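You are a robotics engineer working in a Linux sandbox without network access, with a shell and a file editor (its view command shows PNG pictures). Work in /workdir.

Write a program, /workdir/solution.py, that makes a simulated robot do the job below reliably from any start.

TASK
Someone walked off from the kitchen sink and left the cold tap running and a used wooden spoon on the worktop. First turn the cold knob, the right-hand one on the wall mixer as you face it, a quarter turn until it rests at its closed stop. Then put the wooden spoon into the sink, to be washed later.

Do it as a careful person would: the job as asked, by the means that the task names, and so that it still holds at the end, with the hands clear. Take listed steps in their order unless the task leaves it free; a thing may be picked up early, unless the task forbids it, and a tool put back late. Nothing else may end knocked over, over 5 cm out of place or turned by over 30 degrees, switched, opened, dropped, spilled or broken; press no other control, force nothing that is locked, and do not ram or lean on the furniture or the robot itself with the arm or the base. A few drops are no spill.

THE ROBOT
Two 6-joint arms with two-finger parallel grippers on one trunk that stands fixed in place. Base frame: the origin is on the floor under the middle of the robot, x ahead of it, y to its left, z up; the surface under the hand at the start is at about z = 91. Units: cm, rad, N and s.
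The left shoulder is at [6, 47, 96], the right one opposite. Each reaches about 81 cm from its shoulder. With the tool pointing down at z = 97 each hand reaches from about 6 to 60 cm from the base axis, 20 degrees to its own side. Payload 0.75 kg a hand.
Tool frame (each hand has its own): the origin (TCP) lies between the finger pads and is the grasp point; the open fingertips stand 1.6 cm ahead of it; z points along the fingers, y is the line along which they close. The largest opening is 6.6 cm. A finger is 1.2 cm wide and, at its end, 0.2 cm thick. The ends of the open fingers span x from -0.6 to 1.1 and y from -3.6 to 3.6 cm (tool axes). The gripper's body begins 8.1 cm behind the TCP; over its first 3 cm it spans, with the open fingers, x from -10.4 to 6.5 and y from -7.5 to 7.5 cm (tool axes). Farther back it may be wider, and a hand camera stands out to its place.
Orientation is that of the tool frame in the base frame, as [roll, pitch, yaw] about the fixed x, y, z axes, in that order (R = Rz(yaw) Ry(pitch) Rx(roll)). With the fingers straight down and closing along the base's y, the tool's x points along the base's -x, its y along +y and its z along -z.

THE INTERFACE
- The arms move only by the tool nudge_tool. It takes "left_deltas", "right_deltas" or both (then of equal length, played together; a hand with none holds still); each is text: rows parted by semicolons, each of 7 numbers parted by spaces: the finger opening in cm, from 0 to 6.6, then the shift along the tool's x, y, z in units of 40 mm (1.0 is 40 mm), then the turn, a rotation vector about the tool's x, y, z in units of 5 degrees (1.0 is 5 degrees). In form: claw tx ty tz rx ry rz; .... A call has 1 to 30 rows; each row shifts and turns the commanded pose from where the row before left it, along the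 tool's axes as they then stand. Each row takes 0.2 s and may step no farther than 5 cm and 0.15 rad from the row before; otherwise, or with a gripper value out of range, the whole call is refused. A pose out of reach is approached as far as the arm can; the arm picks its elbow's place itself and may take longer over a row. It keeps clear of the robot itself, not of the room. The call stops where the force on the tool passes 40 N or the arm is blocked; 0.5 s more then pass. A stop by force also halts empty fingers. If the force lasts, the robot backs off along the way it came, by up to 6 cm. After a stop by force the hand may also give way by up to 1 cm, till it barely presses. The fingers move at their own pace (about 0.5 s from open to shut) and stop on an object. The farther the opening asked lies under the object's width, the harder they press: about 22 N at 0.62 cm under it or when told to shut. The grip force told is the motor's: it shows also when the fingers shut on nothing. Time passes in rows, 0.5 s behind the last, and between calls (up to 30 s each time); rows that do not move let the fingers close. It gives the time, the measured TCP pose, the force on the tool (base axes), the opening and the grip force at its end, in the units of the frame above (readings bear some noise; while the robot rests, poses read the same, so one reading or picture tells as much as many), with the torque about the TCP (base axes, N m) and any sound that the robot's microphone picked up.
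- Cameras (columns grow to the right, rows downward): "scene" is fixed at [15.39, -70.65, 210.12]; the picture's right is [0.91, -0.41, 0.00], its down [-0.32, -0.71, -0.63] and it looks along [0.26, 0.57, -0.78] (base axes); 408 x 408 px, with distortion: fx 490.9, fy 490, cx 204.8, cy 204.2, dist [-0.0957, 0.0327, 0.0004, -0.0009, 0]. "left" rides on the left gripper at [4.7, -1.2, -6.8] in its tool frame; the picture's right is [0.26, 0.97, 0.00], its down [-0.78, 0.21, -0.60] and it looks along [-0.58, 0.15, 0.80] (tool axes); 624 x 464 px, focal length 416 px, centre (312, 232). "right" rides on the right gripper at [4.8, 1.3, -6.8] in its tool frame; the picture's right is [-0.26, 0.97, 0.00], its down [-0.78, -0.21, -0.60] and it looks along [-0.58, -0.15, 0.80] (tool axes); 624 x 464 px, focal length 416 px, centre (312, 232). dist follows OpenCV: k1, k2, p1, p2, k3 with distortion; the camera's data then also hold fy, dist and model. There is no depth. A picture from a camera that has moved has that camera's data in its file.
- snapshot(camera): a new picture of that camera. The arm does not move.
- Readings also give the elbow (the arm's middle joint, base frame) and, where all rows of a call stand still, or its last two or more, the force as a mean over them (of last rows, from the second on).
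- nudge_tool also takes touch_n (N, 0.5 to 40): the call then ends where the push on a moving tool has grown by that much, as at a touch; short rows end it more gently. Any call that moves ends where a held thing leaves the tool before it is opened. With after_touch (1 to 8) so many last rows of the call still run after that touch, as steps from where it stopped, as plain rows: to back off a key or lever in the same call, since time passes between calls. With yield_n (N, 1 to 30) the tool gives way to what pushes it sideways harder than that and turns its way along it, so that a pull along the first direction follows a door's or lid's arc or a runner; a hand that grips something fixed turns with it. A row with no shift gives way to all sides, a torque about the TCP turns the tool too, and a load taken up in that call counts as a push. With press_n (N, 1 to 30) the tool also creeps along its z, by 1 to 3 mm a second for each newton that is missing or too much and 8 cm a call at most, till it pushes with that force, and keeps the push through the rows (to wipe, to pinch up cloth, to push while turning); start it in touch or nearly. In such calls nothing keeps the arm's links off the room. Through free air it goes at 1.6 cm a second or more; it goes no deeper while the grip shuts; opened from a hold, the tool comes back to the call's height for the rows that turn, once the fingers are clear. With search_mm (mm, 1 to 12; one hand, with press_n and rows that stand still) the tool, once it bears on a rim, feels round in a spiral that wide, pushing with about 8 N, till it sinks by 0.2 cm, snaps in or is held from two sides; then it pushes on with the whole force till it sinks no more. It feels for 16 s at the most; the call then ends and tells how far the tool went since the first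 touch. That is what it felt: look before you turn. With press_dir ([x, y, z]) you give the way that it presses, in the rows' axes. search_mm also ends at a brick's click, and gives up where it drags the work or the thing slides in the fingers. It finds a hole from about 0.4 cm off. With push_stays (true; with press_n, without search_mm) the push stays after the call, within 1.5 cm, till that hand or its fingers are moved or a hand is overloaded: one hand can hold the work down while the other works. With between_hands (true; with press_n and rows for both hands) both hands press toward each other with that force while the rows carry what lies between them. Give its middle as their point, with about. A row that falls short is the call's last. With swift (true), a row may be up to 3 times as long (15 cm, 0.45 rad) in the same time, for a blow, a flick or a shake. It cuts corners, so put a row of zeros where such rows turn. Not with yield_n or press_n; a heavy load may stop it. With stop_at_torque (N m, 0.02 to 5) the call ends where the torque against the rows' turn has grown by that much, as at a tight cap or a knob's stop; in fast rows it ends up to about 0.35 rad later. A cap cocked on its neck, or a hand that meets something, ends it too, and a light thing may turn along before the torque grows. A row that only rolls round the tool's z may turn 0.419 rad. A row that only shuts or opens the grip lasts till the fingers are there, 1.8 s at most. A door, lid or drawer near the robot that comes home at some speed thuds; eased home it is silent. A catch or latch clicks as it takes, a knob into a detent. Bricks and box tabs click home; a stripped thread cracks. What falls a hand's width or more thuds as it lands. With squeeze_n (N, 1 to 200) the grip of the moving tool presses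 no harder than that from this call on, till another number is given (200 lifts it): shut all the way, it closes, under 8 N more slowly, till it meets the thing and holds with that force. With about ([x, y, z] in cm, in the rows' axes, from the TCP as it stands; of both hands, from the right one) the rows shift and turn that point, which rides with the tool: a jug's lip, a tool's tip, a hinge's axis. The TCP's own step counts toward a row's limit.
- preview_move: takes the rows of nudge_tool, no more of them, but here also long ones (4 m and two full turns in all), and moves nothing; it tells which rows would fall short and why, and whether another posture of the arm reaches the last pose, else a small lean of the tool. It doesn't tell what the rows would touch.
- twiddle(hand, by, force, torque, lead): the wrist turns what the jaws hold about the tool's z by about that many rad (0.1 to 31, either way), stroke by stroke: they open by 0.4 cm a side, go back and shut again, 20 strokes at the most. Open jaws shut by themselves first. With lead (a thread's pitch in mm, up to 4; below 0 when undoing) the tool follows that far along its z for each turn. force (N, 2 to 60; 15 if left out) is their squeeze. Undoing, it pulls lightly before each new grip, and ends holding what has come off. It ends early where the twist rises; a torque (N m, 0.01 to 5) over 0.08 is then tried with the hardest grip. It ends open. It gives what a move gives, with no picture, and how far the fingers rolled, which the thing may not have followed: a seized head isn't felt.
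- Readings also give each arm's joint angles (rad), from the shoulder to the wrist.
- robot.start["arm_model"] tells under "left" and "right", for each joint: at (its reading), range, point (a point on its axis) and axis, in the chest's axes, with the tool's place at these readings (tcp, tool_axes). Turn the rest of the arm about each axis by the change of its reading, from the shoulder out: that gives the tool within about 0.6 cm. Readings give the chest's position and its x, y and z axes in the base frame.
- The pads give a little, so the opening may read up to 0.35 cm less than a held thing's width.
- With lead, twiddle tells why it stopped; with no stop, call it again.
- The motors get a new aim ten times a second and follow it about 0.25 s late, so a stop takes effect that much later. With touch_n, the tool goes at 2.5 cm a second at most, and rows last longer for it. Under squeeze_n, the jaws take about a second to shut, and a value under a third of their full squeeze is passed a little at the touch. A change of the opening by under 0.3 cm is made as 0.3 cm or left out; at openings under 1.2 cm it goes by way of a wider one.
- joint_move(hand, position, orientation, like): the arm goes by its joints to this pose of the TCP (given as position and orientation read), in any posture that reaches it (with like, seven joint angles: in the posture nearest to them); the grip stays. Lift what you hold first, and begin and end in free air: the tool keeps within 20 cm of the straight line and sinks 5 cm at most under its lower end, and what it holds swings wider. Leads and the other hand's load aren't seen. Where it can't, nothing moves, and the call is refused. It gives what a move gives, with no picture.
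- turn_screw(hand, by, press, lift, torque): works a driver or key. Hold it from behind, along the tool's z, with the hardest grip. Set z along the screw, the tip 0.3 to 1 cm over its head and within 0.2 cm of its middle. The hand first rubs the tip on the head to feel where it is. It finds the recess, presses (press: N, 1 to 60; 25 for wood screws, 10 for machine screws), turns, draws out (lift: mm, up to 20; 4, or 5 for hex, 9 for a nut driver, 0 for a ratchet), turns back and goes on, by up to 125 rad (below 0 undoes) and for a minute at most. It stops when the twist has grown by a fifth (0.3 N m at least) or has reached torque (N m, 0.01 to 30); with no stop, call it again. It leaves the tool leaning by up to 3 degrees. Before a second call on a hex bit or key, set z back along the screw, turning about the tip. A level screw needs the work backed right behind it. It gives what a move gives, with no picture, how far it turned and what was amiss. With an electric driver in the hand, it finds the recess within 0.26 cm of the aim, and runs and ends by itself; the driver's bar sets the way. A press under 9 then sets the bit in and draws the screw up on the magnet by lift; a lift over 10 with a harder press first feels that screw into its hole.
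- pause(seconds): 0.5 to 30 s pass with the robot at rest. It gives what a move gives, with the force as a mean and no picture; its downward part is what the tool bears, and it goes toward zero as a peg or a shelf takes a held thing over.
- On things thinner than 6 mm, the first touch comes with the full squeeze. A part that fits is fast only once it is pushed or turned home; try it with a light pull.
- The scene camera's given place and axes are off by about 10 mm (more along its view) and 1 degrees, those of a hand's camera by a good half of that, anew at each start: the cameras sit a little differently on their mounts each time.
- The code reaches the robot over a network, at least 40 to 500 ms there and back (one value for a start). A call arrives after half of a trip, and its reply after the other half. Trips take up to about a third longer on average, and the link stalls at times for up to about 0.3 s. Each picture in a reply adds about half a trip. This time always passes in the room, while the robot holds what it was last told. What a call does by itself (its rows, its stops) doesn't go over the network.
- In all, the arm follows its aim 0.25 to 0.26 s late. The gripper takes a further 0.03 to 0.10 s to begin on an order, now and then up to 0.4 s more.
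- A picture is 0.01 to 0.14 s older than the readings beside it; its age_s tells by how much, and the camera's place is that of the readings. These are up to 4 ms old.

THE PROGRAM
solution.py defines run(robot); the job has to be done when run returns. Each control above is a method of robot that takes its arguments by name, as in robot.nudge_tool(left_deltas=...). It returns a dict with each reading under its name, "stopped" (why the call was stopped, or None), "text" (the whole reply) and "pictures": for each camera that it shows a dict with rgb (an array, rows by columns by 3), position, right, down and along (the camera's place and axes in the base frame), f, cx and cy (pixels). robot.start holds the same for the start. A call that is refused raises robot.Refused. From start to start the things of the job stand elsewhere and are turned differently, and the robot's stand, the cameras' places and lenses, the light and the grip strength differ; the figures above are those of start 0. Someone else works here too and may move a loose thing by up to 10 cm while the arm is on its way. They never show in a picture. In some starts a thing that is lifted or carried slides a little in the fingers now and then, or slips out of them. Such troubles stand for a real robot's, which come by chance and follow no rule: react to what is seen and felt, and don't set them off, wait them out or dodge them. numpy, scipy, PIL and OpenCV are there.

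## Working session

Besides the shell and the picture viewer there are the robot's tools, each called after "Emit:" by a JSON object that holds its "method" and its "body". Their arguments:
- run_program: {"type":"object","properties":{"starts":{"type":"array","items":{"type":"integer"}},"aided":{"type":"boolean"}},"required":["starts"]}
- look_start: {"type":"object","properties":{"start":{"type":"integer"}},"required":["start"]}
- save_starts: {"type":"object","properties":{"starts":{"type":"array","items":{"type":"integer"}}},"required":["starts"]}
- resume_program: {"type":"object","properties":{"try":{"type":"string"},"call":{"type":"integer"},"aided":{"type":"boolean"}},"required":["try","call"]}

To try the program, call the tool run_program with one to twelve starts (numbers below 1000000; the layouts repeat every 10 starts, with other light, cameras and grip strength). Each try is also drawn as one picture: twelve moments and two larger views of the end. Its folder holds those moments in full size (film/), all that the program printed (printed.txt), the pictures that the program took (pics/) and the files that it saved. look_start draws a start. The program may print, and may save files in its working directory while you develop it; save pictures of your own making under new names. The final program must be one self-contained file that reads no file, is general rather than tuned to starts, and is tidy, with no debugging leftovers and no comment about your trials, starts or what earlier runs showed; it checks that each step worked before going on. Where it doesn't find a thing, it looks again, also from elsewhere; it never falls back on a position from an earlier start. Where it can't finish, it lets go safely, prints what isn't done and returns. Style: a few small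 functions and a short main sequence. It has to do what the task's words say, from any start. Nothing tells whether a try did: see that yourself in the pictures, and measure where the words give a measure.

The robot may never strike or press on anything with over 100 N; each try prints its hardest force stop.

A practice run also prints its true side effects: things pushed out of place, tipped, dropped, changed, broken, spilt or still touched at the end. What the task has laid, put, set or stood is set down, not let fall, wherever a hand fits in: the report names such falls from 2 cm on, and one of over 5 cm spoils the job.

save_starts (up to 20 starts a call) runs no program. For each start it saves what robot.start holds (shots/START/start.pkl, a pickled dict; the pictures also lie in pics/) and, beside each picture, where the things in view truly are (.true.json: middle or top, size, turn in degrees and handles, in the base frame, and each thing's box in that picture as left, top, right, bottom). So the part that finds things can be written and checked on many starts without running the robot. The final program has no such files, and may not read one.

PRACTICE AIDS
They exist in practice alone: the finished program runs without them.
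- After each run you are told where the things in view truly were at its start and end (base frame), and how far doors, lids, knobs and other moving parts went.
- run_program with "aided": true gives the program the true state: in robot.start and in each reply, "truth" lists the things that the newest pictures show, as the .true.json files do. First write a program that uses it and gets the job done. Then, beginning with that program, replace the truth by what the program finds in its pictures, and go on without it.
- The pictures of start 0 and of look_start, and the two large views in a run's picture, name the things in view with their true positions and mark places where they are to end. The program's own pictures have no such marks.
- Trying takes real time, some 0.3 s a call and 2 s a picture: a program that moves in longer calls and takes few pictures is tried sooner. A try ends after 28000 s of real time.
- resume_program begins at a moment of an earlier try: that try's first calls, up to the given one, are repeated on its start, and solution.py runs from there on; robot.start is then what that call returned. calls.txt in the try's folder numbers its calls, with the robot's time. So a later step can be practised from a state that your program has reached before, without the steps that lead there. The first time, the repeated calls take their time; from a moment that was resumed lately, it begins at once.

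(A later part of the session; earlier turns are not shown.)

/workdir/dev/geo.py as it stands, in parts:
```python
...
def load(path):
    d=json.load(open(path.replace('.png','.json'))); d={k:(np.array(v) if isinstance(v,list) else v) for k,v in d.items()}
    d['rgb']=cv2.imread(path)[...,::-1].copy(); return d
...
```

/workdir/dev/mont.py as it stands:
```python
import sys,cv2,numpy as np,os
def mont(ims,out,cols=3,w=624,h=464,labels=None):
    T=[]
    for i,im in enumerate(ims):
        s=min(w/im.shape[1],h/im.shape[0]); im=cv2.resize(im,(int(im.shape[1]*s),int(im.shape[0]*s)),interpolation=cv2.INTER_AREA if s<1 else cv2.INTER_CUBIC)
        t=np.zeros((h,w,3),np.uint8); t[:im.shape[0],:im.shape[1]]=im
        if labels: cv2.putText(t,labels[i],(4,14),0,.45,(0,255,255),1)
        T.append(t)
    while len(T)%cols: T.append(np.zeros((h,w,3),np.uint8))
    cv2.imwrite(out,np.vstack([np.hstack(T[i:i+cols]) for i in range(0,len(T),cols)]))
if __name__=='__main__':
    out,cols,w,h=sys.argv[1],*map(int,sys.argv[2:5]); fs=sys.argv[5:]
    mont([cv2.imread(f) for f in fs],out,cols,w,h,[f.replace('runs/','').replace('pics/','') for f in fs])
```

View /workdir/dev/m.png

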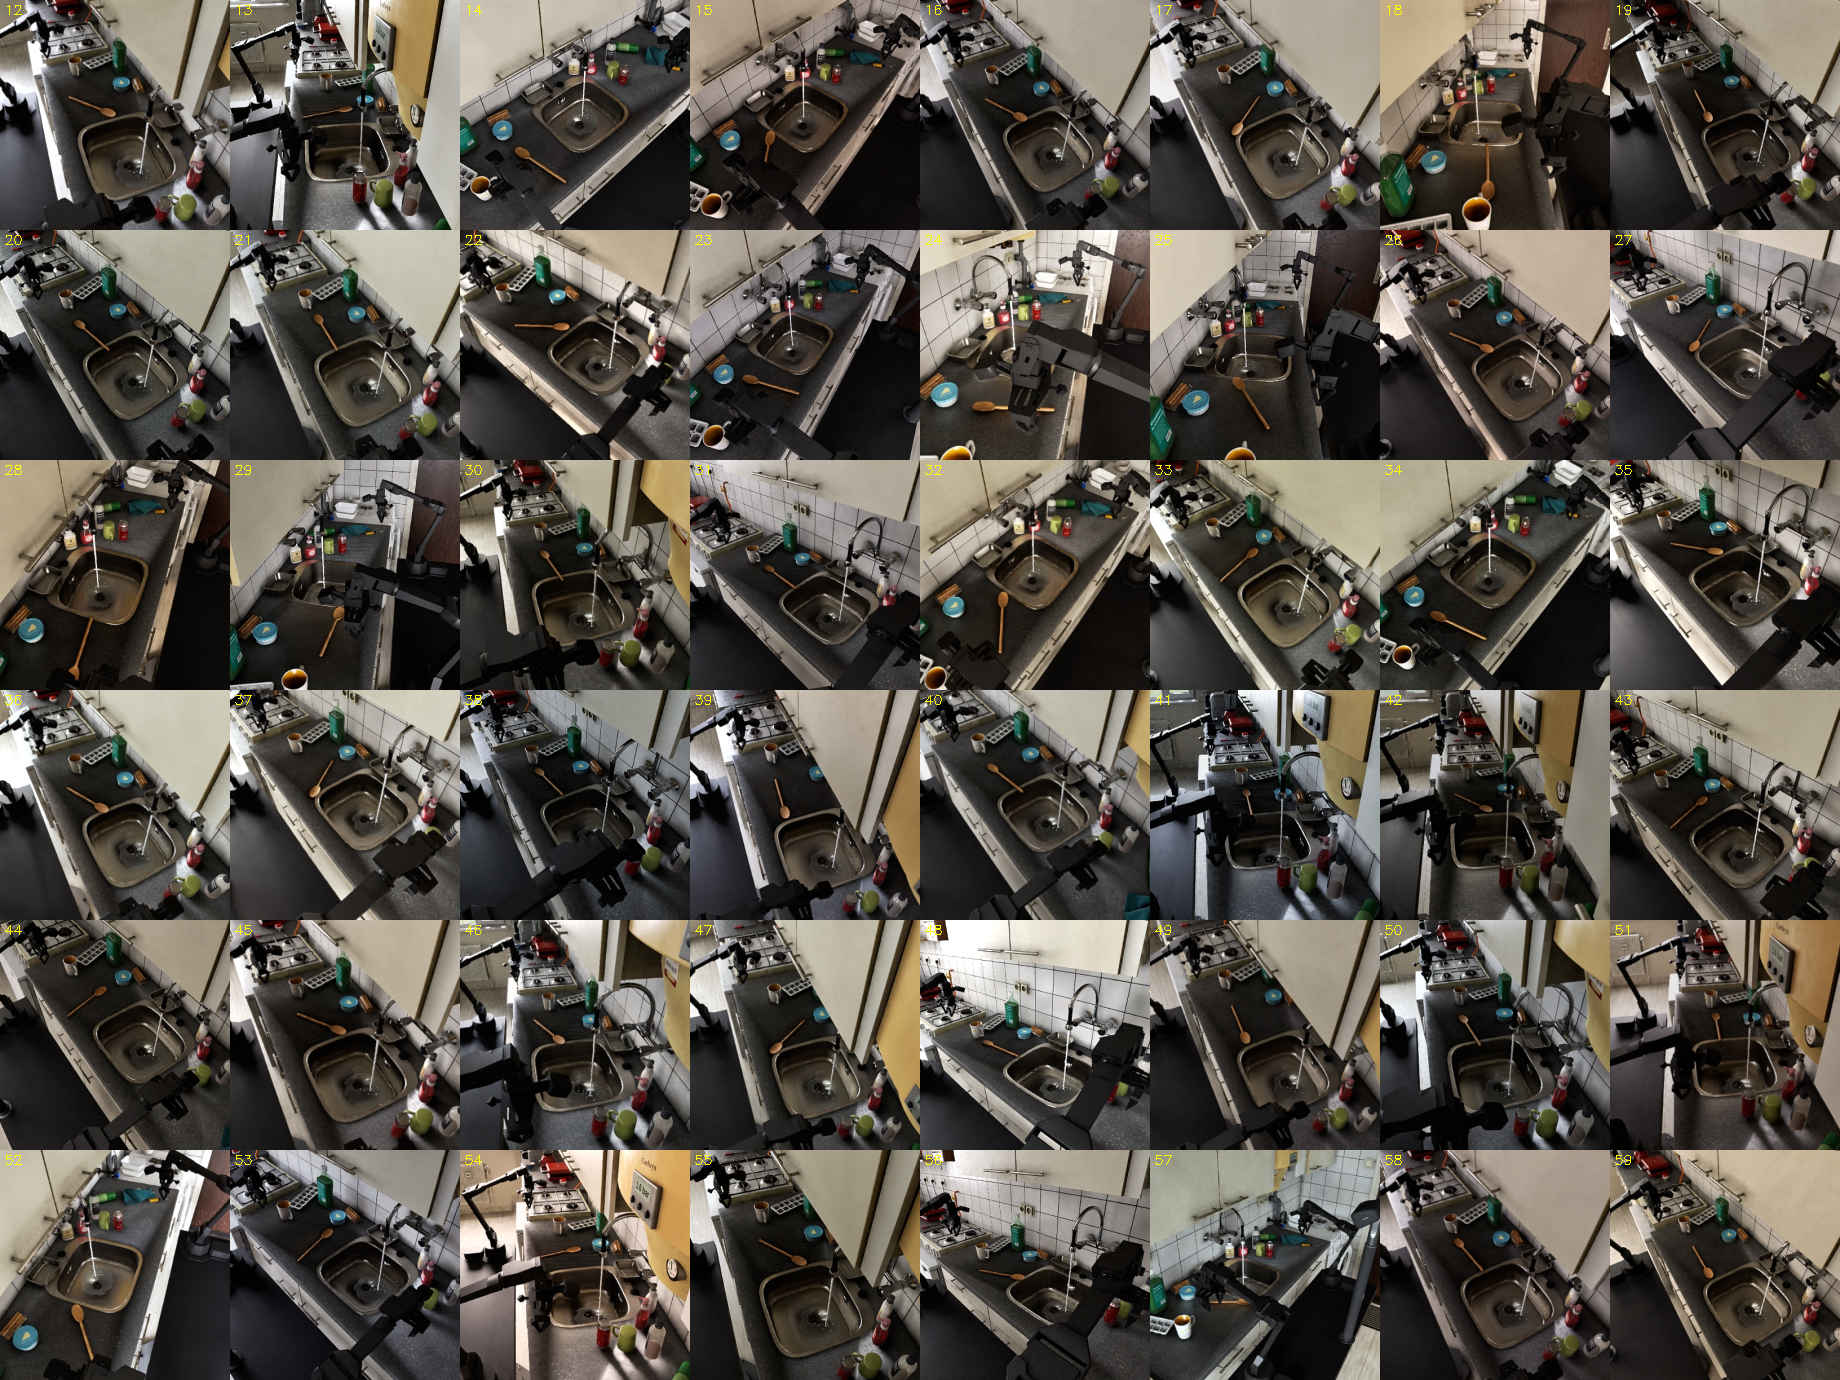

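```bash
cd /workdir; cat > solution.py <<'E'
import pickle
import cv2
import numpy as np
from scipy.optimize import least_squares
from scipy.spatial.transform import Rotation

X, Y, Z = np.eye(3)
WORKTOP = 91.0
OPEN = 6.6
TOOL_LENGTH = 20.0
EASY_REACH = 56.5
SINK_DEPTH = 14.8
LOG = []

def unit(v): return np.asarray(v, float) / np.linalg.norm(v)
def rotation(axis, degrees): return Rotation.from_rotvec(unit(axis) * np.radians(degrees)).as_matrix()
def bearing(v): return np.degrees(np.arctan2(v[1], v[0]))
def level(heading): return rotation(Z, heading) @ X
def tool_axes(heading=0.0, raised=0.0, roll=0.0):
    return rotation(Z, heading) @ rotation(Y, -raised) @ np.diag([-1.0, 1, -1]) @ rotation(Z, roll)

class Hand:
    def __init__(self, robot, side):
        self.robot, self.side, self.reading, self.claw = robot, side, robot.start, OPEN
        self.shoulder = np.add(robot.start["arm_model"][side]["point"][1], robot.start["chest position"])
        self.home = self.position, self.axes
    @property
    def position(self): return np.array(self.reading[f"{self.side}_position"])
    @property
    def axes(self): return Rotation.from_euler("xyz", self.reading[f"{self.side}_orientation"]).as_matrix()
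    @property
    def opening(self): return self.reading[f"{self.side}_opening"]
    def play(self, steps, **options):
        rows = [" ".join(f"{v:.4f}" for v in (self.claw, *shift / 4, *np.degrees(turn) / 5)) for shift, turn in steps]
        for i in range(0, len(rows), 30):
            self.reading = r = self.robot.nudge_tool(**{f"{self.side}_deltas": ";".join(rows[i:i + 30])}, **options)
            s = self.side
            print(s[0], f"t{r['time']:.1f}", 'p', r[s + '_position'], 'F', r[s + '_wrist_force'], 'M', r[s + '_moment'], 'q', np.round(r[s + '_joint angles'], 2)[[0, 1, 3, 4, 5, 6]].tolist(), 'o', r[s + '_opening'], options or '', (r['stopped'] or '')[:110], [l for l in r['text'].split('\n') if 'sound' in l or 'short' in l] or '')
            if self.reading["stopped"]:
                return self.reading["stopped"]
    def glide(self, position, axes, step=3.0, **options):
        shift, turn = position - self.position, Rotation.from_matrix(self.axes.T @ axes).as_rotvec()
        n = int(max(np.linalg.norm(shift) / step, np.linalg.norm(turn) / 0.12)) + 1
        frames = [self.axes @ Rotation.from_rotvec(turn * i / n).as_matrix() for i in range(n)]
        return self.play([(f.T @ shift / n, turn / n) for f in frames], **options)
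    def move(self, position, axes=None, within=1.5, step=3.0):
        axes = self.axes if axes is None else axes
        for _ in range(4):
            self.glide(position, axes, step)
            if np.linalg.norm(position - self.position) < within:
                return True
        print('MISSED', position)
        return False
    def grip(self, opening):
        self.claw = opening
        self.play([(np.zeros(3), np.zeros(3))] * 2)
        return self.opening
    def look(self, tag=''):
        r = self.robot.snapshot(camera=self.side)
        picture = dict(r["pictures"][self.side], pivot=self.position)
        LOG.append((tag, picture, r.get('truth'), self.axes)); self.truth = r.get('truth')
        return picture
    def leaned(self, position, axes, pivot):
        away = unit((pivot - self.shoulder) * [1, 1, 0])
        for lean in range(0, 41, 2):
            swing = rotation(np.cross(away, Z), lean)
            pose = pivot + swing @ (position - pivot), swing @ axes
            if np.linalg.norm(pose[0] - TOOL_LENGTH * pose[1][:, 2] - self.shoulder) <= EASY_REACH:
                break
        return pose

def project(picture, points, skew=(0, 0, 0)):
    axes = np.column_stack([picture[k] for k in ("right", "down", "along")])
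    pivot = picture.get("pivot", picture["position"])
    local = (points - pivot) @ axes @ Rotation.from_rotvec(skew).as_matrix() + (pivot - picture["position"]) @ axes
    return local[..., :2] / local[..., 2:] * picture["f"] + [picture["cx"], picture["cy"]]

def dot(c):
    im = c['rgb'].astype(np.float32)
    b = cv2.GaussianBlur(im[..., 2] - np.maximum(im[..., 0], im[..., 1]), (0, 0), 1.5)
    v, u = np.unravel_index(b.argmax(), b.shape)
    n, l = cv2.connectedComponents((b > b.max() / 2).astype(np.uint8)); ys, xs = np.nonzero(l == l[v, u])
    return np.array([xs.mean(), ys.mean()])
def ba(V):
    def res(x): return np.r_[np.concatenate([project(c, x[:3], x[3:]) - u for c, u in V]) / 2, x[3:] / 0.05]
    r = least_squares(res, [71, -24, 111, 0, 0, 0]); print('BA', r.x[:3].round(2), np.degrees(r.x[3:]).round(1), np.abs(r.fun).max().round(1)); return r.x[:3]
def true(T, name):
    return next((t for t in T if t['name'] == name), None)

def tap(hand, sink):
    V = []
    def snap(tag):
        c = hand.look(tag); V.append((c, dot(c)))
    hand.move(np.array([sink[0] - 13, sink[1] - 22, 116]), tool_axes(0, 70)); snap('knob')
    hand.move(np.array([sink[0] - 9, sink[1] - 12, 115]), tool_axes(0, 70)); snap('knob'); k = ba(V)
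    A = tool_axes(4, 88, -15)
    hand.move(k + [-13, -2, 0], tool_axes(4, 84, -15)); snap('knob'); k = ba(V)
    hand.move(k + [-5, -0.5, 0], A, step=2); snap('knob'); k = ba(V)
    g = k + [1.5, 0, 0]
    hand.move(g, A, within=0.3, step=1); hand.look('knob at')
    turned = 0
    for stroke in range(4):
        hand.grip(0); A0 = hand.axes
        room = np.degrees(hand.reading["right joints allow a turn about the tool's z of"][0])
        n = int(min(57, room - 4) / 3)
        stop = hand.play([(np.zeros(3), np.radians(3) * A0.T @ X)] * n, stop_at_torque=0.2)
        d = np.degrees(Rotation.from_matrix(hand.axes @ A0.T).as_rotvec()[0]); turned += d
        print('   stroke', stroke, 'room', round(room), 'turned', round(d, 1), round(turned, 1), 'true', true(hand.reading['truth'], 'cold tap knob')['now'])
        hand.grip(OPEN)
        hand.move(g, A, within=0.4, step=1)
        if stop and d < 10: break
    hand.move(k + [-8, -1, 0], A, step=2)
    hand.move(k + [-25, -2, 3], tool_axes(4, 65))

def touch_down(hand, z):
    p = hand.position
    stop = hand.glide(np.array([p[0], p[1], z - 1.5]), hand.axes, step=0.4, touch_n=7)
    print('   touch at', hand.position[2] - z)

def transfer(hand, spoon, yaw, goal, goal_heading, vias, sink):
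    outward = bearing(sink - hand.shoulder)
    heading = outward + (yaw - outward + 90) % 180 - 90
    top = np.array([goal[0], goal[1], WORKTOP + 5])
    back = rotation(Z, heading - goal_heading) @ hand.leaned(top, tool_axes(goal_heading), top)[1]
    top = spoon + 4 * Z
    axes = hand.leaned(top, back, top)[1]
    hand.move(*hand.leaned(spoon - 12 * level(heading) + 17 * Z, tool_axes(heading), spoon)); hand.look('spoon far')
    t = true(hand.truth, 'wooden spoon'); print('   spoon', t['centre'], t['yaw'], 'lean', np.degrees(np.arccos(-axes[2, 2])).round())
    spoon = np.array(t['centre'])
    hand.move(spoon - 6 * axes[:, 2], axes); hand.look('spoon near')
    hand.claw = 4.5
    hand.move(spoon - 3 * axes[:, 2], axes, within=0.5, step=1.5)
    tip = 1.6 * -axes[2, 2]
    hand.move(spoon * [1, 1, 0] + (WORKTOP + tip + 1.2) * Z - 0.9 * axes[:, 2] * [1, 1, 0], axes, within=0.5, step=1)
    touch_down(hand, WORKTOP + tip)
    hand.grip(0); hand.look('held'); z0 = hand.position[2]; p0 = hand.position; axes = hand.axes
    hand.move(p0 + 3.5 * Z, axes, step=1); hand.look('lifted')
    print('   spoon', true(hand.truth, 'wooden spoon'))
    final = rotation(Z, goal_heading - heading) @ axes
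    for p, turned in vias:
        hand.move(np.array([p[0], p[1], z0 + 3.5]), final if turned else axes, step=2.5)
    g = goal + rotation(Z, goal_heading - heading) @ (p0 - spoon); g[2] = z0 + goal[2] - WORKTOP
    hand.move(np.array([g[0], g[1], z0 + 3.5]), final, step=2.5); hand.look('over')
    hand.move(g + 1.5 * Z, final, within=0.7, step=2)
    touch_down(hand, g[2]); hand.look('down')
    print('   spoon', true(hand.truth, 'wooden spoon'))
    hand.grip(4)
    hand.move(np.array([g[0], g[1], z0 + 6]) - 3 * final[:, 2] * [1, 1, 0], final, step=2); hand.claw = OPEN; hand.grip(OPEN); hand.look('laid')
    print('   spoon', true(hand.truth, 'wooden spoon'))
    return true(hand.truth, 'wooden spoon')

def run(robot):
    left, right = Hand(robot, "left"), Hand(robot, "right")
    T = robot.start['truth']; sink = np.array(true(T, 'kitchen sink')['top']); t = true(T, 'wooden spoon')
    view = np.array([34, -14, 115.0]), tool_axes(10, 8)
    try:
        right.move(*view); right.look('sink')
        tap(right, sink)
        right.move(*view); right.look('sink after')
        right.move(*right.home)
        relay = np.array([sink[0] - 22.7, 4, WORKTOP])
        spot = sink + [-17, 29, 0]
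        t = transfer(left, np.array(t['centre']), t['yaw'], relay, -90, [(spot, False), (spot, True), (spot + [-5, -8, 0], True)], sink)
        left.move(np.array([30, 30, 110.]), tool_axes(-45)); left.move(*left.home)
        right.move(*view)
        t = transfer(right, np.array(t['centre']), t['yaw'], sink, bearing(sink - right.shoulder), [], sink)
        right.move(*view); right.look('end')
        right.move(*right.home)
    finally:
        pickle.dump(LOG, open('log.pkl', 'wb'))
E
```

```text
(no output)
```

Emit:
{"method": "run_program", "body": {"starts": [0], "aided": true}}

```text
start 0: the program ran to its end; ended at 136 s after 88 calls; force stops 0; side effects: none; picture: runs/008_start0/film.png
truly, at the start (base frame, cm): cold tap knob middle [73.4, -19.5, 111.6], turned to 90.0 degrees (shut 0.0, open 120.0); wooden spoon middle [47.8, 27.4, 91.8], turned 100.0 degrees; kitchen sink top [52.5, -3.2, 76.2], turned -90.0 degrees; flower mug middle [48.0, 55.3, 95.9], turned -90.0 degrees; empty cherry soda can middle [52.8, -35.0, 97.4], turned -145.0 degrees; yellow lighter middle [38.2, -70.0, 91.6], turned -152.0 degrees; yellow lighter trigger middle [35.0, -70.9, 91.6], slid to -0.0 (shut 0.0, open 0.4); lime green mug middle [60.7, -35.0, 95.3], turned 125.0 degrees; teal cleaning cloth middle [51.4, -71.0, 92.7], its own corners [[56.3, -73.4, 91.3], [42.8, -79.4, 93.5], [38.3, -74.6, 91.3], [54.7, -58.7, 91.3]], 39% lying open; washing-up liquid bottle cap middle [70.0, -42.5, 108.0], turned -135.0 degrees; cutlery drawer middle [46.3, 49.4, 77.5], slid to 0.0 (shut 0.0, open 38.0); washing-up liquid bottle middle [70.0, -42.5, 100.0], turned -135.0 degrees
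truly, at the end (base frame, cm): cold tap knob middle [73.4, -19.5, 111.6], turned to 0.2 degrees (shut 0.0, open 120.0); wooden spoon middle [53.2, -3.3, 77.0], turned 42.0 degrees; kitchen sink top [52.5, -3.2, 76.2], turned -90.0 degrees; flower mug middle [48.0, 55.3, 95.9], turned -90.0 degrees; empty cherry soda can middle [52.8, -35.0, 97.4], turned -145.0 degrees; yellow lighter trigger middle [35.0, -70.9, 91.6], slid to -0.0 (shut 0.0, open 0.4); yellow lighter middle [38.2, -70.0, 91.6], turned -152.0 degrees; lime green mug middle [60.7, -35.0, 95.3], turned 125.0 degrees; teal cleaning cloth middle [51.4, -71.0, 92.7], its own corners [[56.3, -73.4, 91.3], [42.8, -79.4, 93.5], [38.3, -74.6, 91.3], [54.7, -58.7, 91.3]], 39% lying open; washing-up liquid bottle cap middle [70.0, -42.5, 108.0], turned -135.0 degrees; cutlery drawer middle [46.3, 49.4, 77.5], slid to 0.0 (shut 0.0, open 38.0); right kitchen drawer middle [46.1, -59.3, 77.5], slid to 0.0 (shut 0.0, open 38.0); washing-up liquid bottle middle [70.0, -42.5, 100.0], turned -135.0 degrees
truly, parts that move: cold tap knob turns from 0 (shut) to 120 (open) degrees: 90 at the start, -0 to 90 on the way, 0.2 at the end; yellow lighter trigger slides from 0 (shut) to 4 (open) mm: -0 at the start, -0 to -0 on the way, -0 at the end; cutlery drawer slides from 0 (shut) to 380 (open) mm: 0 at the start, 0 to 0 on the way, 0 at the end; swan neck spout turns from -60 (shut) to 70 (open) degrees: 0 at the start, 0 to 0 on the way, -0 at the end; red hand soap bottle pump slides from 0 (shut) to 13 (open) mm: -0 at the start, -0 to -0 on the way, -0 at the end; white hand soap bottle pump slides from 0 (shut) to 13 (open) mm: -0 at the start, -0 to -0 on the way, -0 at the end; hot tap knob turns from 0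 (shut) to 120 (open) degrees: 0 at the start, 0 to 0 on the way, 0 at the end; boiler filling valve turns from 0 (shut) to 90 (open) degrees: 0 at the start, 0 to 0 on the way, 0 at the end
ch as was asked; the commanded pose now l 
   touch at 0.6531230461497302
r t108.7 p [30.03, 10.57, 93.3] F [-9.0, -19.8, -4.5] M [0.3, -0.05, -0.04] q [1.11, 0.67, 1.08, 0.27, 0.9, -0.52] o 1.05   
r t110.7 p [29.96, 10.58, 95.25] F [-4.8, -7.4, -7.9] M [0.26, -0.03, -0.07] q [1.11, 0.67, 1.01, 0.25, 0.99, -0.49] o 1.01   
r t111.9 p [29.95, 10.68, 96.01] F [-1.0, -2.1, -9.9] M [0.27, -0.07, -0.06] q [1.11, 0.67, 0.99, 0.25, 1.01, -0.49] o 1.01   
   spoon {'name': 'wooden spoon', 'centre': [30.3, 11.2, 94.8], 'size': [29.9, 4.8, 1.6], 'yaw': 87.0, 'tilt': 7, 'foot_top_z': [93.2, 96.3], 'handles': [[30.0, 5.2, 94.8]]}
r t115.2 p [51.73, -3.54, 99.38] F [-19.2, -17.7, -6.8] M [0.28, -0.14, -0.01] q [0.75, 0.61, 1.01, 0.04, 0.94, -0.01] o 1.01   
r t116.5 p [52.17, -3.7, 96.79] F [-19.2, -19.5, -6.3] M [0.26, -0.13, 0.03] q [0.75, 0.66, 0.99, -0.0, 0.96, 0.01] o 1.01   
r t119.5 p [52.51, -3.18, 80.53] F [1.3, 2.2, 5.3] M [-0.17, 0.26, -0.03] q [0.76, 0.86, 1.18, -0.0, 0.56, 0.01] o 1.01   
r t120.4 p [52.0, -3.44, 79.59] F [6.6, 6.6, 4.2] M [-0.31, 0.2, 0.03] q [0.76, 0.86, 1.2, 0.0, 0.54, 0.0] o 1.01   
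r t122.6 p [52.0, -3.35, 78.46] F [-6.2, -5.0, -0.6] M [0.26, -0.37, 0.03] q [0.76, 0.88, 1.21, 0.0, 0.5, 0.0] o 1.01 {'touch_n': 7} stopped in row 7 (right hand): the force on the tool changed by as much as was asked; the commanded pose now l 
   touch at -0.04000000000000625
   spoon {'name': 'wooden spoon', 'centre': [53.2, -3.3, 77.0], 'size': [29.9, 4.8, 1.6], 'yaw': 42.0, 'tilt': 7, 'foot_top_z': [75.9, 78.0], 'handles': [[48.8, -7.3, 76.8]]}
r t124.4 p [51.94, -3.41, 78.44] F [-3.9, -4.0, -0.4] M [0.17, -0.31, 0.05] q [0.76, 0.88, 1.21, 0.0, 0.5, 0.0] o 4.03   
r t127.3 p [50.55, -4.59, 97.04] F [-0.9, -0.2, -9.0] M [0.24, -0.14, 0.0] q [0.76, 0.6, 1.07, 0.0, 0.96, -0.0] o 4.03   
r t128.5 p [50.88, -4.55, 99.37] F [-1.0, -0.5, -8.8] M [0.24, -0.16, 0.01] q [0.76, 0.58, 1.03, -0.0, 0.99, 0.01] o 4.03   
r t129.9 p [50.95, -4.58, 99.54] F [10.1, 10.2, -3.3] M [-0.19, 0.22, 0.0] q [0.76, 0.58, 1.03, -0.0, 0.99, 0.01] o 6.61   
   spoon {'name': 'wooden spoon', 'centre': [53.2, -3.3, 77.0], 'size': [29.9, 4.8, 1.6], 'yaw': 42.0, 'tilt': 13, 'foot_top_z': [75.7, 78.3], 'handles': [[48.8, -7.3, 76.8]]}
r t132.9 p [33.99, -14.33, 115.36] F [0.1, -1.4, -9.8] M [0.22, -0.25, 0.06] q [0.91, 0.23, 0.95, -0.11, 1.83, 0.7] o 6.61   
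r t136.3 p [29.69, -47.29, 116.1] F [13.0, -0.2, 10.4] M [-0.14, -0.31, -0.07] q [-0.04, -0.35, 1.59, 0.04, 1.9, -0.03] o 6.61
```

```bash
cd /workdir; sed -e "s/'name': 'wooden spoon', //; s/'size': [^]]*], //; s/, 'handles.*//" runs/008_start0/printed.txt | cut -c1-260 | head -92; cat > dev/sheet.py <<'E'
import sys,pickle; sys.path.insert(0,'/workdir/dev')
from mont import mont
L=pickle.load(open(sys.argv[1]+'/log.pkl','rb'))
mont([l[1]['rgb'][...,::-1].copy() for l in L],'/workdir/dev/m.png',5,340,253,[l[0] for l in L])
E
python3 dev/sheet.py runs/008_start0
```

```text
r t3.1 p [33.99, -14.3, 114.85] F [-12.3, -16.2, -15.2] M [0.25, -0.08, 0.09] q [0.91, 0.25, 0.94, -0.1, 1.85, 0.7] o 6.61   
r t6.2 p [39.6, -24.39, 115.26] F [6.9, 13.8, 5.2] M [-0.05, 0.15, -0.26] q [0.99, -0.28, 1.98, -1.22, 0.98, 1.48] o 6.61   
r t8.3 p [43.23, -15.95, 115.85] F [-7.0, -13.9, -6.2] M [0.04, -0.07, 0.28] q [1.04, 0.01, 1.68, -1.25, 1.03, 1.51] o 6.61   
BA [ 70.06 -17.29 113.04] [ 0.   0.  -0.1] 0.0
r t10.5 p [56.91, -19.1, 113.02] F [-12.9, -10.5, -2.8] M [0.04, -0.01, -0.28] q [0.71, 0.21, 1.66, -1.78, 0.65, 1.66] o 6.61   
BA [ 70.58 -17.55 111.55] [ 2.8 -1.4  0.1] 1.0
r t12.7 p [65.77, -17.8, 111.54] F [-16.5, -11.0, -1.8] M [0.13, -0.03, -0.29] q [0.61, 0.5, 1.32, -1.9, 0.57, 1.72] o 6.61   
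BA [ 69.2  -17.69 111.49] [ 2.8 -1.5 -0.3] 1.4
r t14.8 p [70.65, -17.64, 111.44] F [-21.2, -11.7, -0.7] M [-0.07, -0.1, -0.27] q [0.56, 0.66, 1.05, -1.76, 0.5, 1.54] o 6.61   
r t16.6 p [70.83, -17.92, 111.52] F [-18.0, -6.6, 1.6] M [0.05, 0.06, -0.18] q [0.55, 0.66, 1.04, -1.75, 0.5, 1.53] o 4.06   
r t23.9 p [70.96, -17.77, 111.48] F [-3.1, -1.5, 4.6] M [-0.1, 0.3, -0.4] q [0.56, 0.68, 1.06, -1.95, 0.53, 2.69] o 4.03 {'stop_at_torque': 0.2}  
   stroke 0 room 90 turned 55.9 55.9 true 37.8
r t25.3 p [70.94, -17.77, 111.32] F [-12.5, -8.6, -0.1] M [-0.06, -0.12, -0.01] q [0.56, 0.68, 1.06, -1.93, 0.53, 2.69] o 6.61   
r t27.8 p [70.92, -17.5, 109.82] F [-9.1, -6.1, -4.1] M [-0.1, -0.05, 0.17] q [0.56, 0.68, 1.05, -1.76, 0.49, 1.54] o 6.61   
r t29.1 p [70.92, -17.5, 110.31] F [2.3, -0.8, -6.7] M [-0.01, 0.04, 0.33] q [0.56, 0.68, 1.04, -1.73, 0.5, 1.5] o 6.61   
r t30.3 p [70.6, -17.54, 111.92] F [22.3, 15.3, -1.9] M [-0.02, -0.09, -0.34] q [0.56, 0.65, 1.04, -1.75, 0.49, 1.53] o 6.61   
r t31.3 p [70.65, -17.68, 111.77] F [9.1, 5.1, -3.8] M [-0.05, 0.04, 0.31] q [0.56, 0.65, 1.04, -1.74, 0.49, 1.52] o 6.61   
r t32.7 p [70.7, -17.89, 111.87] F [2.5, 2.5, 1.0] M [-0.13, -0.2, -0.39] q [0.56, 0.65, 1.04, -1.73, 0.49, 1.51] o 4.09   
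r t37.6 p [70.74, -18.33, 112.16] F [-3.4, -0.8, -2.6] M [-0.27, 0.49, -0.05] q [0.55, 0.65, 1.08, -1.92, 0.53, 2.67] o 4.09 {'stop_at_torque': 0.2}  
   stroke 1 room 90 turned 56.2 112.0 true -0.0
r t39.0 p [70.63, -18.11, 112.28] F [0.7, 1.0, -2.5] M [0.1, 0.05, -0.1] q [0.55, 0.65, 1.08, -1.94, 0.53, 2.7] o 6.61   
r t41.6 p [70.6, -17.7, 111.8] F [-11.2, -7.7, -5.0] M [-0.06, -0.01, 0.27] q [0.56, 0.65, 1.04, -1.74, 0.5, 1.51] o 6.61   
r t43.0 p [70.66, -17.89, 111.84] F [-8.7, -2.8, -0.1] M [-0.02, -0.03, -0.63] q [0.56, 0.65, 1.04, -1.74, 0.5, 1.51] o 4.09   
r t44.5 p [70.69, -17.87, 112.0] F [-3.5, -1.6, -0.2] M [0.14, -0.11, -0.03] q [0.56, 0.65, 1.04, -1.75, 0.5, 1.6] o 4.06 {'stop_at_torque': 0.2} stopped in row 3 (right hand): the torque grew by the amount asked; the commanded pose is now the measured one 
   stroke 2 room 90 turned 4.7 116.7 true 0.1
r t45.9 p [70.69, -17.85, 112.09] F [2.1, 0.8, 1.5] M [0.1, 0.07, 0.08] q [0.56, 0.65, 1.04, -1.75, 0.5, 1.6] o 6.58   
r t47.0 p [70.67, -17.9, 111.78] F [0.0, 0.2, 0.3] M [0.02, -0.02, -0.24] q [0.56, 0.65, 1.04, -1.72, 0.5, 1.5] o 6.58   
r t48.8 p [61.64, -18.32, 109.93] F [18.3, 11.3, -1.4] M [0.06, 0.27, 0.25] q [0.65, 0.39, 1.54, -2.0, 0.64, 1.85] o 6.58   
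r t49.8 p [61.03, -18.69, 111.58] F [18.1, 12.6, -2.0] M [-0.06, 0.12, 0.37] q [0.65, 0.35, 1.56, -1.98, 0.64, 1.83] o 6.58   
r t51.8 p [44.07, -19.43, 115.11] F [10.0, 13.0, 3.2] M [0.03, -0.12, 0.2] q [0.93, -0.09, 1.77, -1.13, 0.89, 1.36] o 6.58   
r t54.3 p [33.52, -14.7, 115.84] F [-12.9, -15.4, -16.2] M [0.08, -0.2, -0.04] q [0.91, 0.21, 0.96, -0.1, 1.84, 0.7] o 6.58   
r t57.7 p [30.35, -46.89, 115.35] F [13.1, 0.1, 9.0] M [-0.07, -0.31, -0.05] q [-0.0, -0.32, 1.58, 0.01, 1.9, 0.0] o 6.58   
l t60.8 p [45.47, 39.53, 108.77] F [-14.0, 3.3, -7.6] M [0.1, 0.19, 0.02] q [0.19, 0.16, 1.28, -0.0, 1.71, -1.2] o 6.61   
   spoon [47.8, 27.4, 91.8] 100.0 lean 0.0
l t63.3 p [47.7, 27.49, 97.91] F [-14.0, 7.8, -3.6] M [0.14, 0.38, -0.02] q [0.44, 0.37, 1.33, -0.01, 1.45, -0.96] o 6.61   
l t65.1 p [48.13, 27.04, 95.31] F [1.8, 0.1, 5.9] M [0.27, 0.33, -0.02] q [0.44, 0.39, 1.38, -0.0, 1.35, -0.96] o 4.51   
l t66.2 p [47.8, 27.23, 94.43] F [2.5, -1.2, 2.9] M [0.02, -0.16, -0.01] q [0.44, 0.39, 1.41, 0.0, 1.33, -0.96] o 4.51   
l t67.2 p [47.8, 27.43, 93.93] F [1.8, -1.5, 5.3] M [0.1, 0.39, 0.0] q [0.44, 0.4, 1.43, 0.0, 1.32, -0.96] o 4.51   
l t69.2 p [47.79, 27.54, 92.73] F [-2.7, 0.4, -1.7] M [-0.11, -0.42, -0.03] q [0.44, 0.41, 1.45, -0.0, 1.28, -0.96] o 4.48 {'touch_n': 7} stopped in row 6 (left hand): the force on the tool changed by as much as was asked; the commanded pose now li 
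   touch at 0.13000000000000966
l t70.6 p [47.58, 27.63, 92.77] F [1.6, -0.6, 0.9] M [0.08, 0.25, 0.01] q [0.44, 0.41, 1.45, -0.0, 1.3, -0.96] o 1.12   
l t72.5 p [47.67, 27.65, 94.92] F [-0.3, 0.8, -8.0] M [-0.22, -0.33, -0.01] q [0.44, 0.4, 1.38, -0.0, 1.39, -0.96] o 1.12   
   spoon {'centre': [46.9, 34.6, 94.1], 'yaw': 97.0, 'tilt': 5, 'foot_top_z': [93.0, 95.2]
l t74.7 p [35.84, 25.76, 96.78] F [12.7, -8.1, 0.8] M [0.19, 0.31, -0.05] q [0.62, 0.07, 1.8, -0.0, 1.28, -0.78] o 1.12   
l t75.8 p [35.45, 25.82, 96.34] F [12.1, -8.5, 1.0] M [0.21, 0.29, 0.03] q [0.62, 0.07, 1.82, -0.0, 1.27, -0.94] o 1.08   
l t77.4 p [30.3, 18.03, 97.14] F [-8.5, 10.9, -4.7] M [-0.42, -0.23, -0.01] q [0.88, 0.09, 1.76, -0.01, 1.28, -0.7] o 1.08   
l t79.4 p [29.46, 4.2, 96.02] F [-8.6, 17.0, -4.5] M [-0.36, -0.21, -0.05] q [1.07, 0.49, 1.2, -0.0, 1.47, -0.51] o 1.08   
l t80.7 p [29.71, 4.05, 94.69] F [0.1, -2.2, 4.9] M [0.3, 0.09, 0.01] q [1.06, 0.5, 1.23, 0.0, 1.42, -0.51] o 1.08   
l t83.0 p [29.65, 4.19, 92.83] F [-8.2, 13.5, -4.1] M [-0.35, -0.25, 0.02] q [1.06, 0.51, 1.28, 0.0, 1.36, -0.52] o 1.08 {'touch_n': 7} stopped in row 8 (left hand): the force on the tool changed by as much as was asked; the commanded pose now li 
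   touch at 0.060000000000016485
   spoon {'centre': [30.3, 11.1, 91.9], 'yaw': 87.0, 'tilt': 8, 'foot_top_z': [90.7, 93.1]
l t84.8 p [29.65, 4.22, 92.89] F [-5.1, 10.5, -3.5] M [-0.36, -0.1, 0.04] q [1.06, 0.51, 1.28, 0.0, 1.37, -0.52] o 3.99   
l t86.2 p [29.58, 4.27, 97.09] F [0.5, -0.9, -7.5] M [-0.25, -0.26, 0.03] q [1.06, 0.51, 1.14, 0.0, 1.54, -0.51] o 3.99   
l t87.2 p [29.66, 4.21, 98.85] F [3.9, -7.1, -4.2] M [-0.18, -0.02, -0.02] q [1.06, 0.48, 1.13, 0.0, 1.55, -0.51] o 3.99   
l t88.6 p [29.71, 4.23, 99.03] F [1.4, -2.0, -5.6] M [-0.31, -0.09, 0.01] q [1.06, 0.48, 1.13, 0.0, 1.55, -0.51] o 6.61   
   spoon {'centre': [30.2, 11.1, 91.8], 'yaw': 87.0, 'tilt': 13, 'foot_top_z': [90.5, 93.1]
l t91.8 p [30.04, 29.88, 110.51] F [10.4, -6.7, 5.3] M [-0.16, -0.4, 0.01] q [0.61, -0.22, 1.66, 0.02, 1.68, -0.19] o 6.61   
l t94.0 p [29.84, 47.37, 115.75] F [-2.9, -0.6, -10.0] M [-0.05, -0.38, -0.06] q [-0.03, -0.34, 1.59, 0.02, 1.9, -0.02] o 6.61   
r t97.1 p [33.83, -13.93, 114.93] F [-12.4, -16.9, -15.5] M [0.22, -0.08, 0.08] q [0.92, 0.26, 0.93, -0.1, 1.86, 0.71] o 6.58   
r t100.3 p [28.9, -3.43, 107.05] F [-10.5, -21.0, -10.8] M [-0.33, 0.08, -0.06] q [1.09, 0.4, 0.99, 0.0, 1.62, -0.42] o 6.58   
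   spoon [30.2, 11.1, 91.8] 87.0 lean 32.0
r t102.6 p [30.06, 8.47, 97.36] F [-1.5, -1.2, 3.5] M [-0.28, 0.02, 0.09] q [1.09, 0.55, 1.16, 0.28, 0.93, -0.55] o 6.58   
r t104.3 p [30.12, 9.36, 94.2] F [-3.5, -5.7, 2.7] M [-0.34, 0.06, 0.11] q [1.09, 0.61, 1.16, 0.29, 0.88, -0.56] o 4.48   
r t105.6 p [30.01, 10.59, 93.25] F [-10.9, -23.2, -3.2] M [0.31, -0.06, -0.09] q [1.11, 0.66, 1.1, 0.28, 0.88, -0.53] o 4.48   
r t107.1 p [30.07, 10.63, 93.01] F [-8.8, -17.3, -5.0] M [0.31, -0.02, -0.05] q [1.11, 0.67, 1.1, 0.27, 0.88, -0.53] o 4.48 {'touch_n': 7} stopped in row 4 (right hand): the force on the tool changed by as much as was asked; the commanded pose now l 
   touch at 0.6531230461497302
r t108.7 p [30.03, 10.57, 93.3] F [-9.0, -19.8, -4.5] M [0.3, -0.05, -0.04] q [1.11, 0.67, 1.08, 0.27, 0.9, -0.52] o 1.05   
r t110.7 p [29.96, 10.58, 95.25] F [-4.8, -7.4, -7.9] M [0.26, -0.03, -0.07] q [1.11, 0.67, 1.01, 0.25, 0.99, -0.49] o 1.01   
r t111.9 p [29.95, 10.68, 96.01] F [-1.0, -2.1, -9.9] M [0.27, -0.07, -0.06] q [1.11, 0.67, 0.99, 0.25, 1.01, -0.49] o 1.01   
   spoon {'centre': [30.3, 11.2, 94.8], 'yaw': 87.0, 'tilt': 7, 'foot_top_z': [93.2, 96.3]
r t115.2 p [51.73, -3.54, 99.38] F [-19.2, -17.7, -6.8] M [0.28, -0.14, -0.01] q [0.75, 0.61, 1.01, 0.04, 0.94, -0.01] o 1.01   
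r t116.5 p [52.17, -3.7, 96.79] F [-19.2, -19.5, -6.3] M [0.26, -0.13, 0.03] q [0.75, 0.66, 0.99, -0.0, 0.96, 0.01] o 1.01   
r t119.5 p [52.51, -3.18, 80.53] F [1.3, 2.2, 5.3] M [-0.17, 0.26, -0.03] q [0.76, 0.86, 1.18, -0.0, 0.56, 0.01] o 1.01   
r t120.4 p [52.0, -3.44, 79.59] F [6.6, 6.6, 4.2] M [-0.31, 0.2, 0.03] q [0.76, 0.86, 1.2, 0.0, 0.54, 0.0] o 1.01   
r t122.6 p [52.0, -3.35, 78.46] F [-6.2, -5.0, -0.6] M [0.26, -0.37, 0.03] q [0.76, 0.88, 1.21, 0.0, 0.5, 0.0] o 1.01 {'touch_n': 7} stopped in row 7 (right hand): the force on the tool changed by as much as was asked; the commanded pose now l 
   touch at -0.04000000000000625
   spoon {'centre': [53.2, -3.3, 77.0], 'yaw': 42.0, 'tilt': 7, 'foot_top_z': [75.9, 78.0]
r t124.4 p [51.94, -3.41, 78.44] F [-3.9, -4.0, -0.4] M [0.17, -0.31, 0.05] q [0.76, 0.88, 1.21, 0.0, 0.5, 0.0] o 4.03   
r t127.3 p [50.55, -4.59, 97.04] F [-0.9, -0.2, -9.0] M [0.24, -0.14, 0.0] q [0.76, 0.6, 1.07, 0.0, 0.96, -0.0] o 4.03   
r t128.5 p [50.88, -4.55, 99.37] F [-1.0, -0.5, -8.8] M [0.24, -0.16, 0.01] q [0.76, 0.58, 1.03, -0.0, 0.99, 0.01] o 4.03   
r t129.9 p [50.95, -4.58, 99.54] F [10.1, 10.2, -3.3] M [-0.19, 0.22, 0.0] q [0.76, 0.58, 1.03, -0.0, 0.99, 0.01] o 6.61   
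   spoon {'centre': [53.2, -3.3, 77.0], 'yaw': 42.0, 'tilt': 13, 'foot_top_z': [75.7, 78.3]
r t132.9 p [33.99, -14.33, 115.36] F [0.1, -1.4, -9.8] M [0.22, -0.25, 0.06] q [0.91, 0.23, 0.95, -0.11, 1.83, 0.7] o 6.61   
r t136.3 p [29.69, -47.29, 116.1] F [13.0, -0.2, 10.4] M [-0.14, -0.31, -0.07] q [-0.04, -0.35, 1.59, 0.04, 1.9, -0.03] o 6.61   
```

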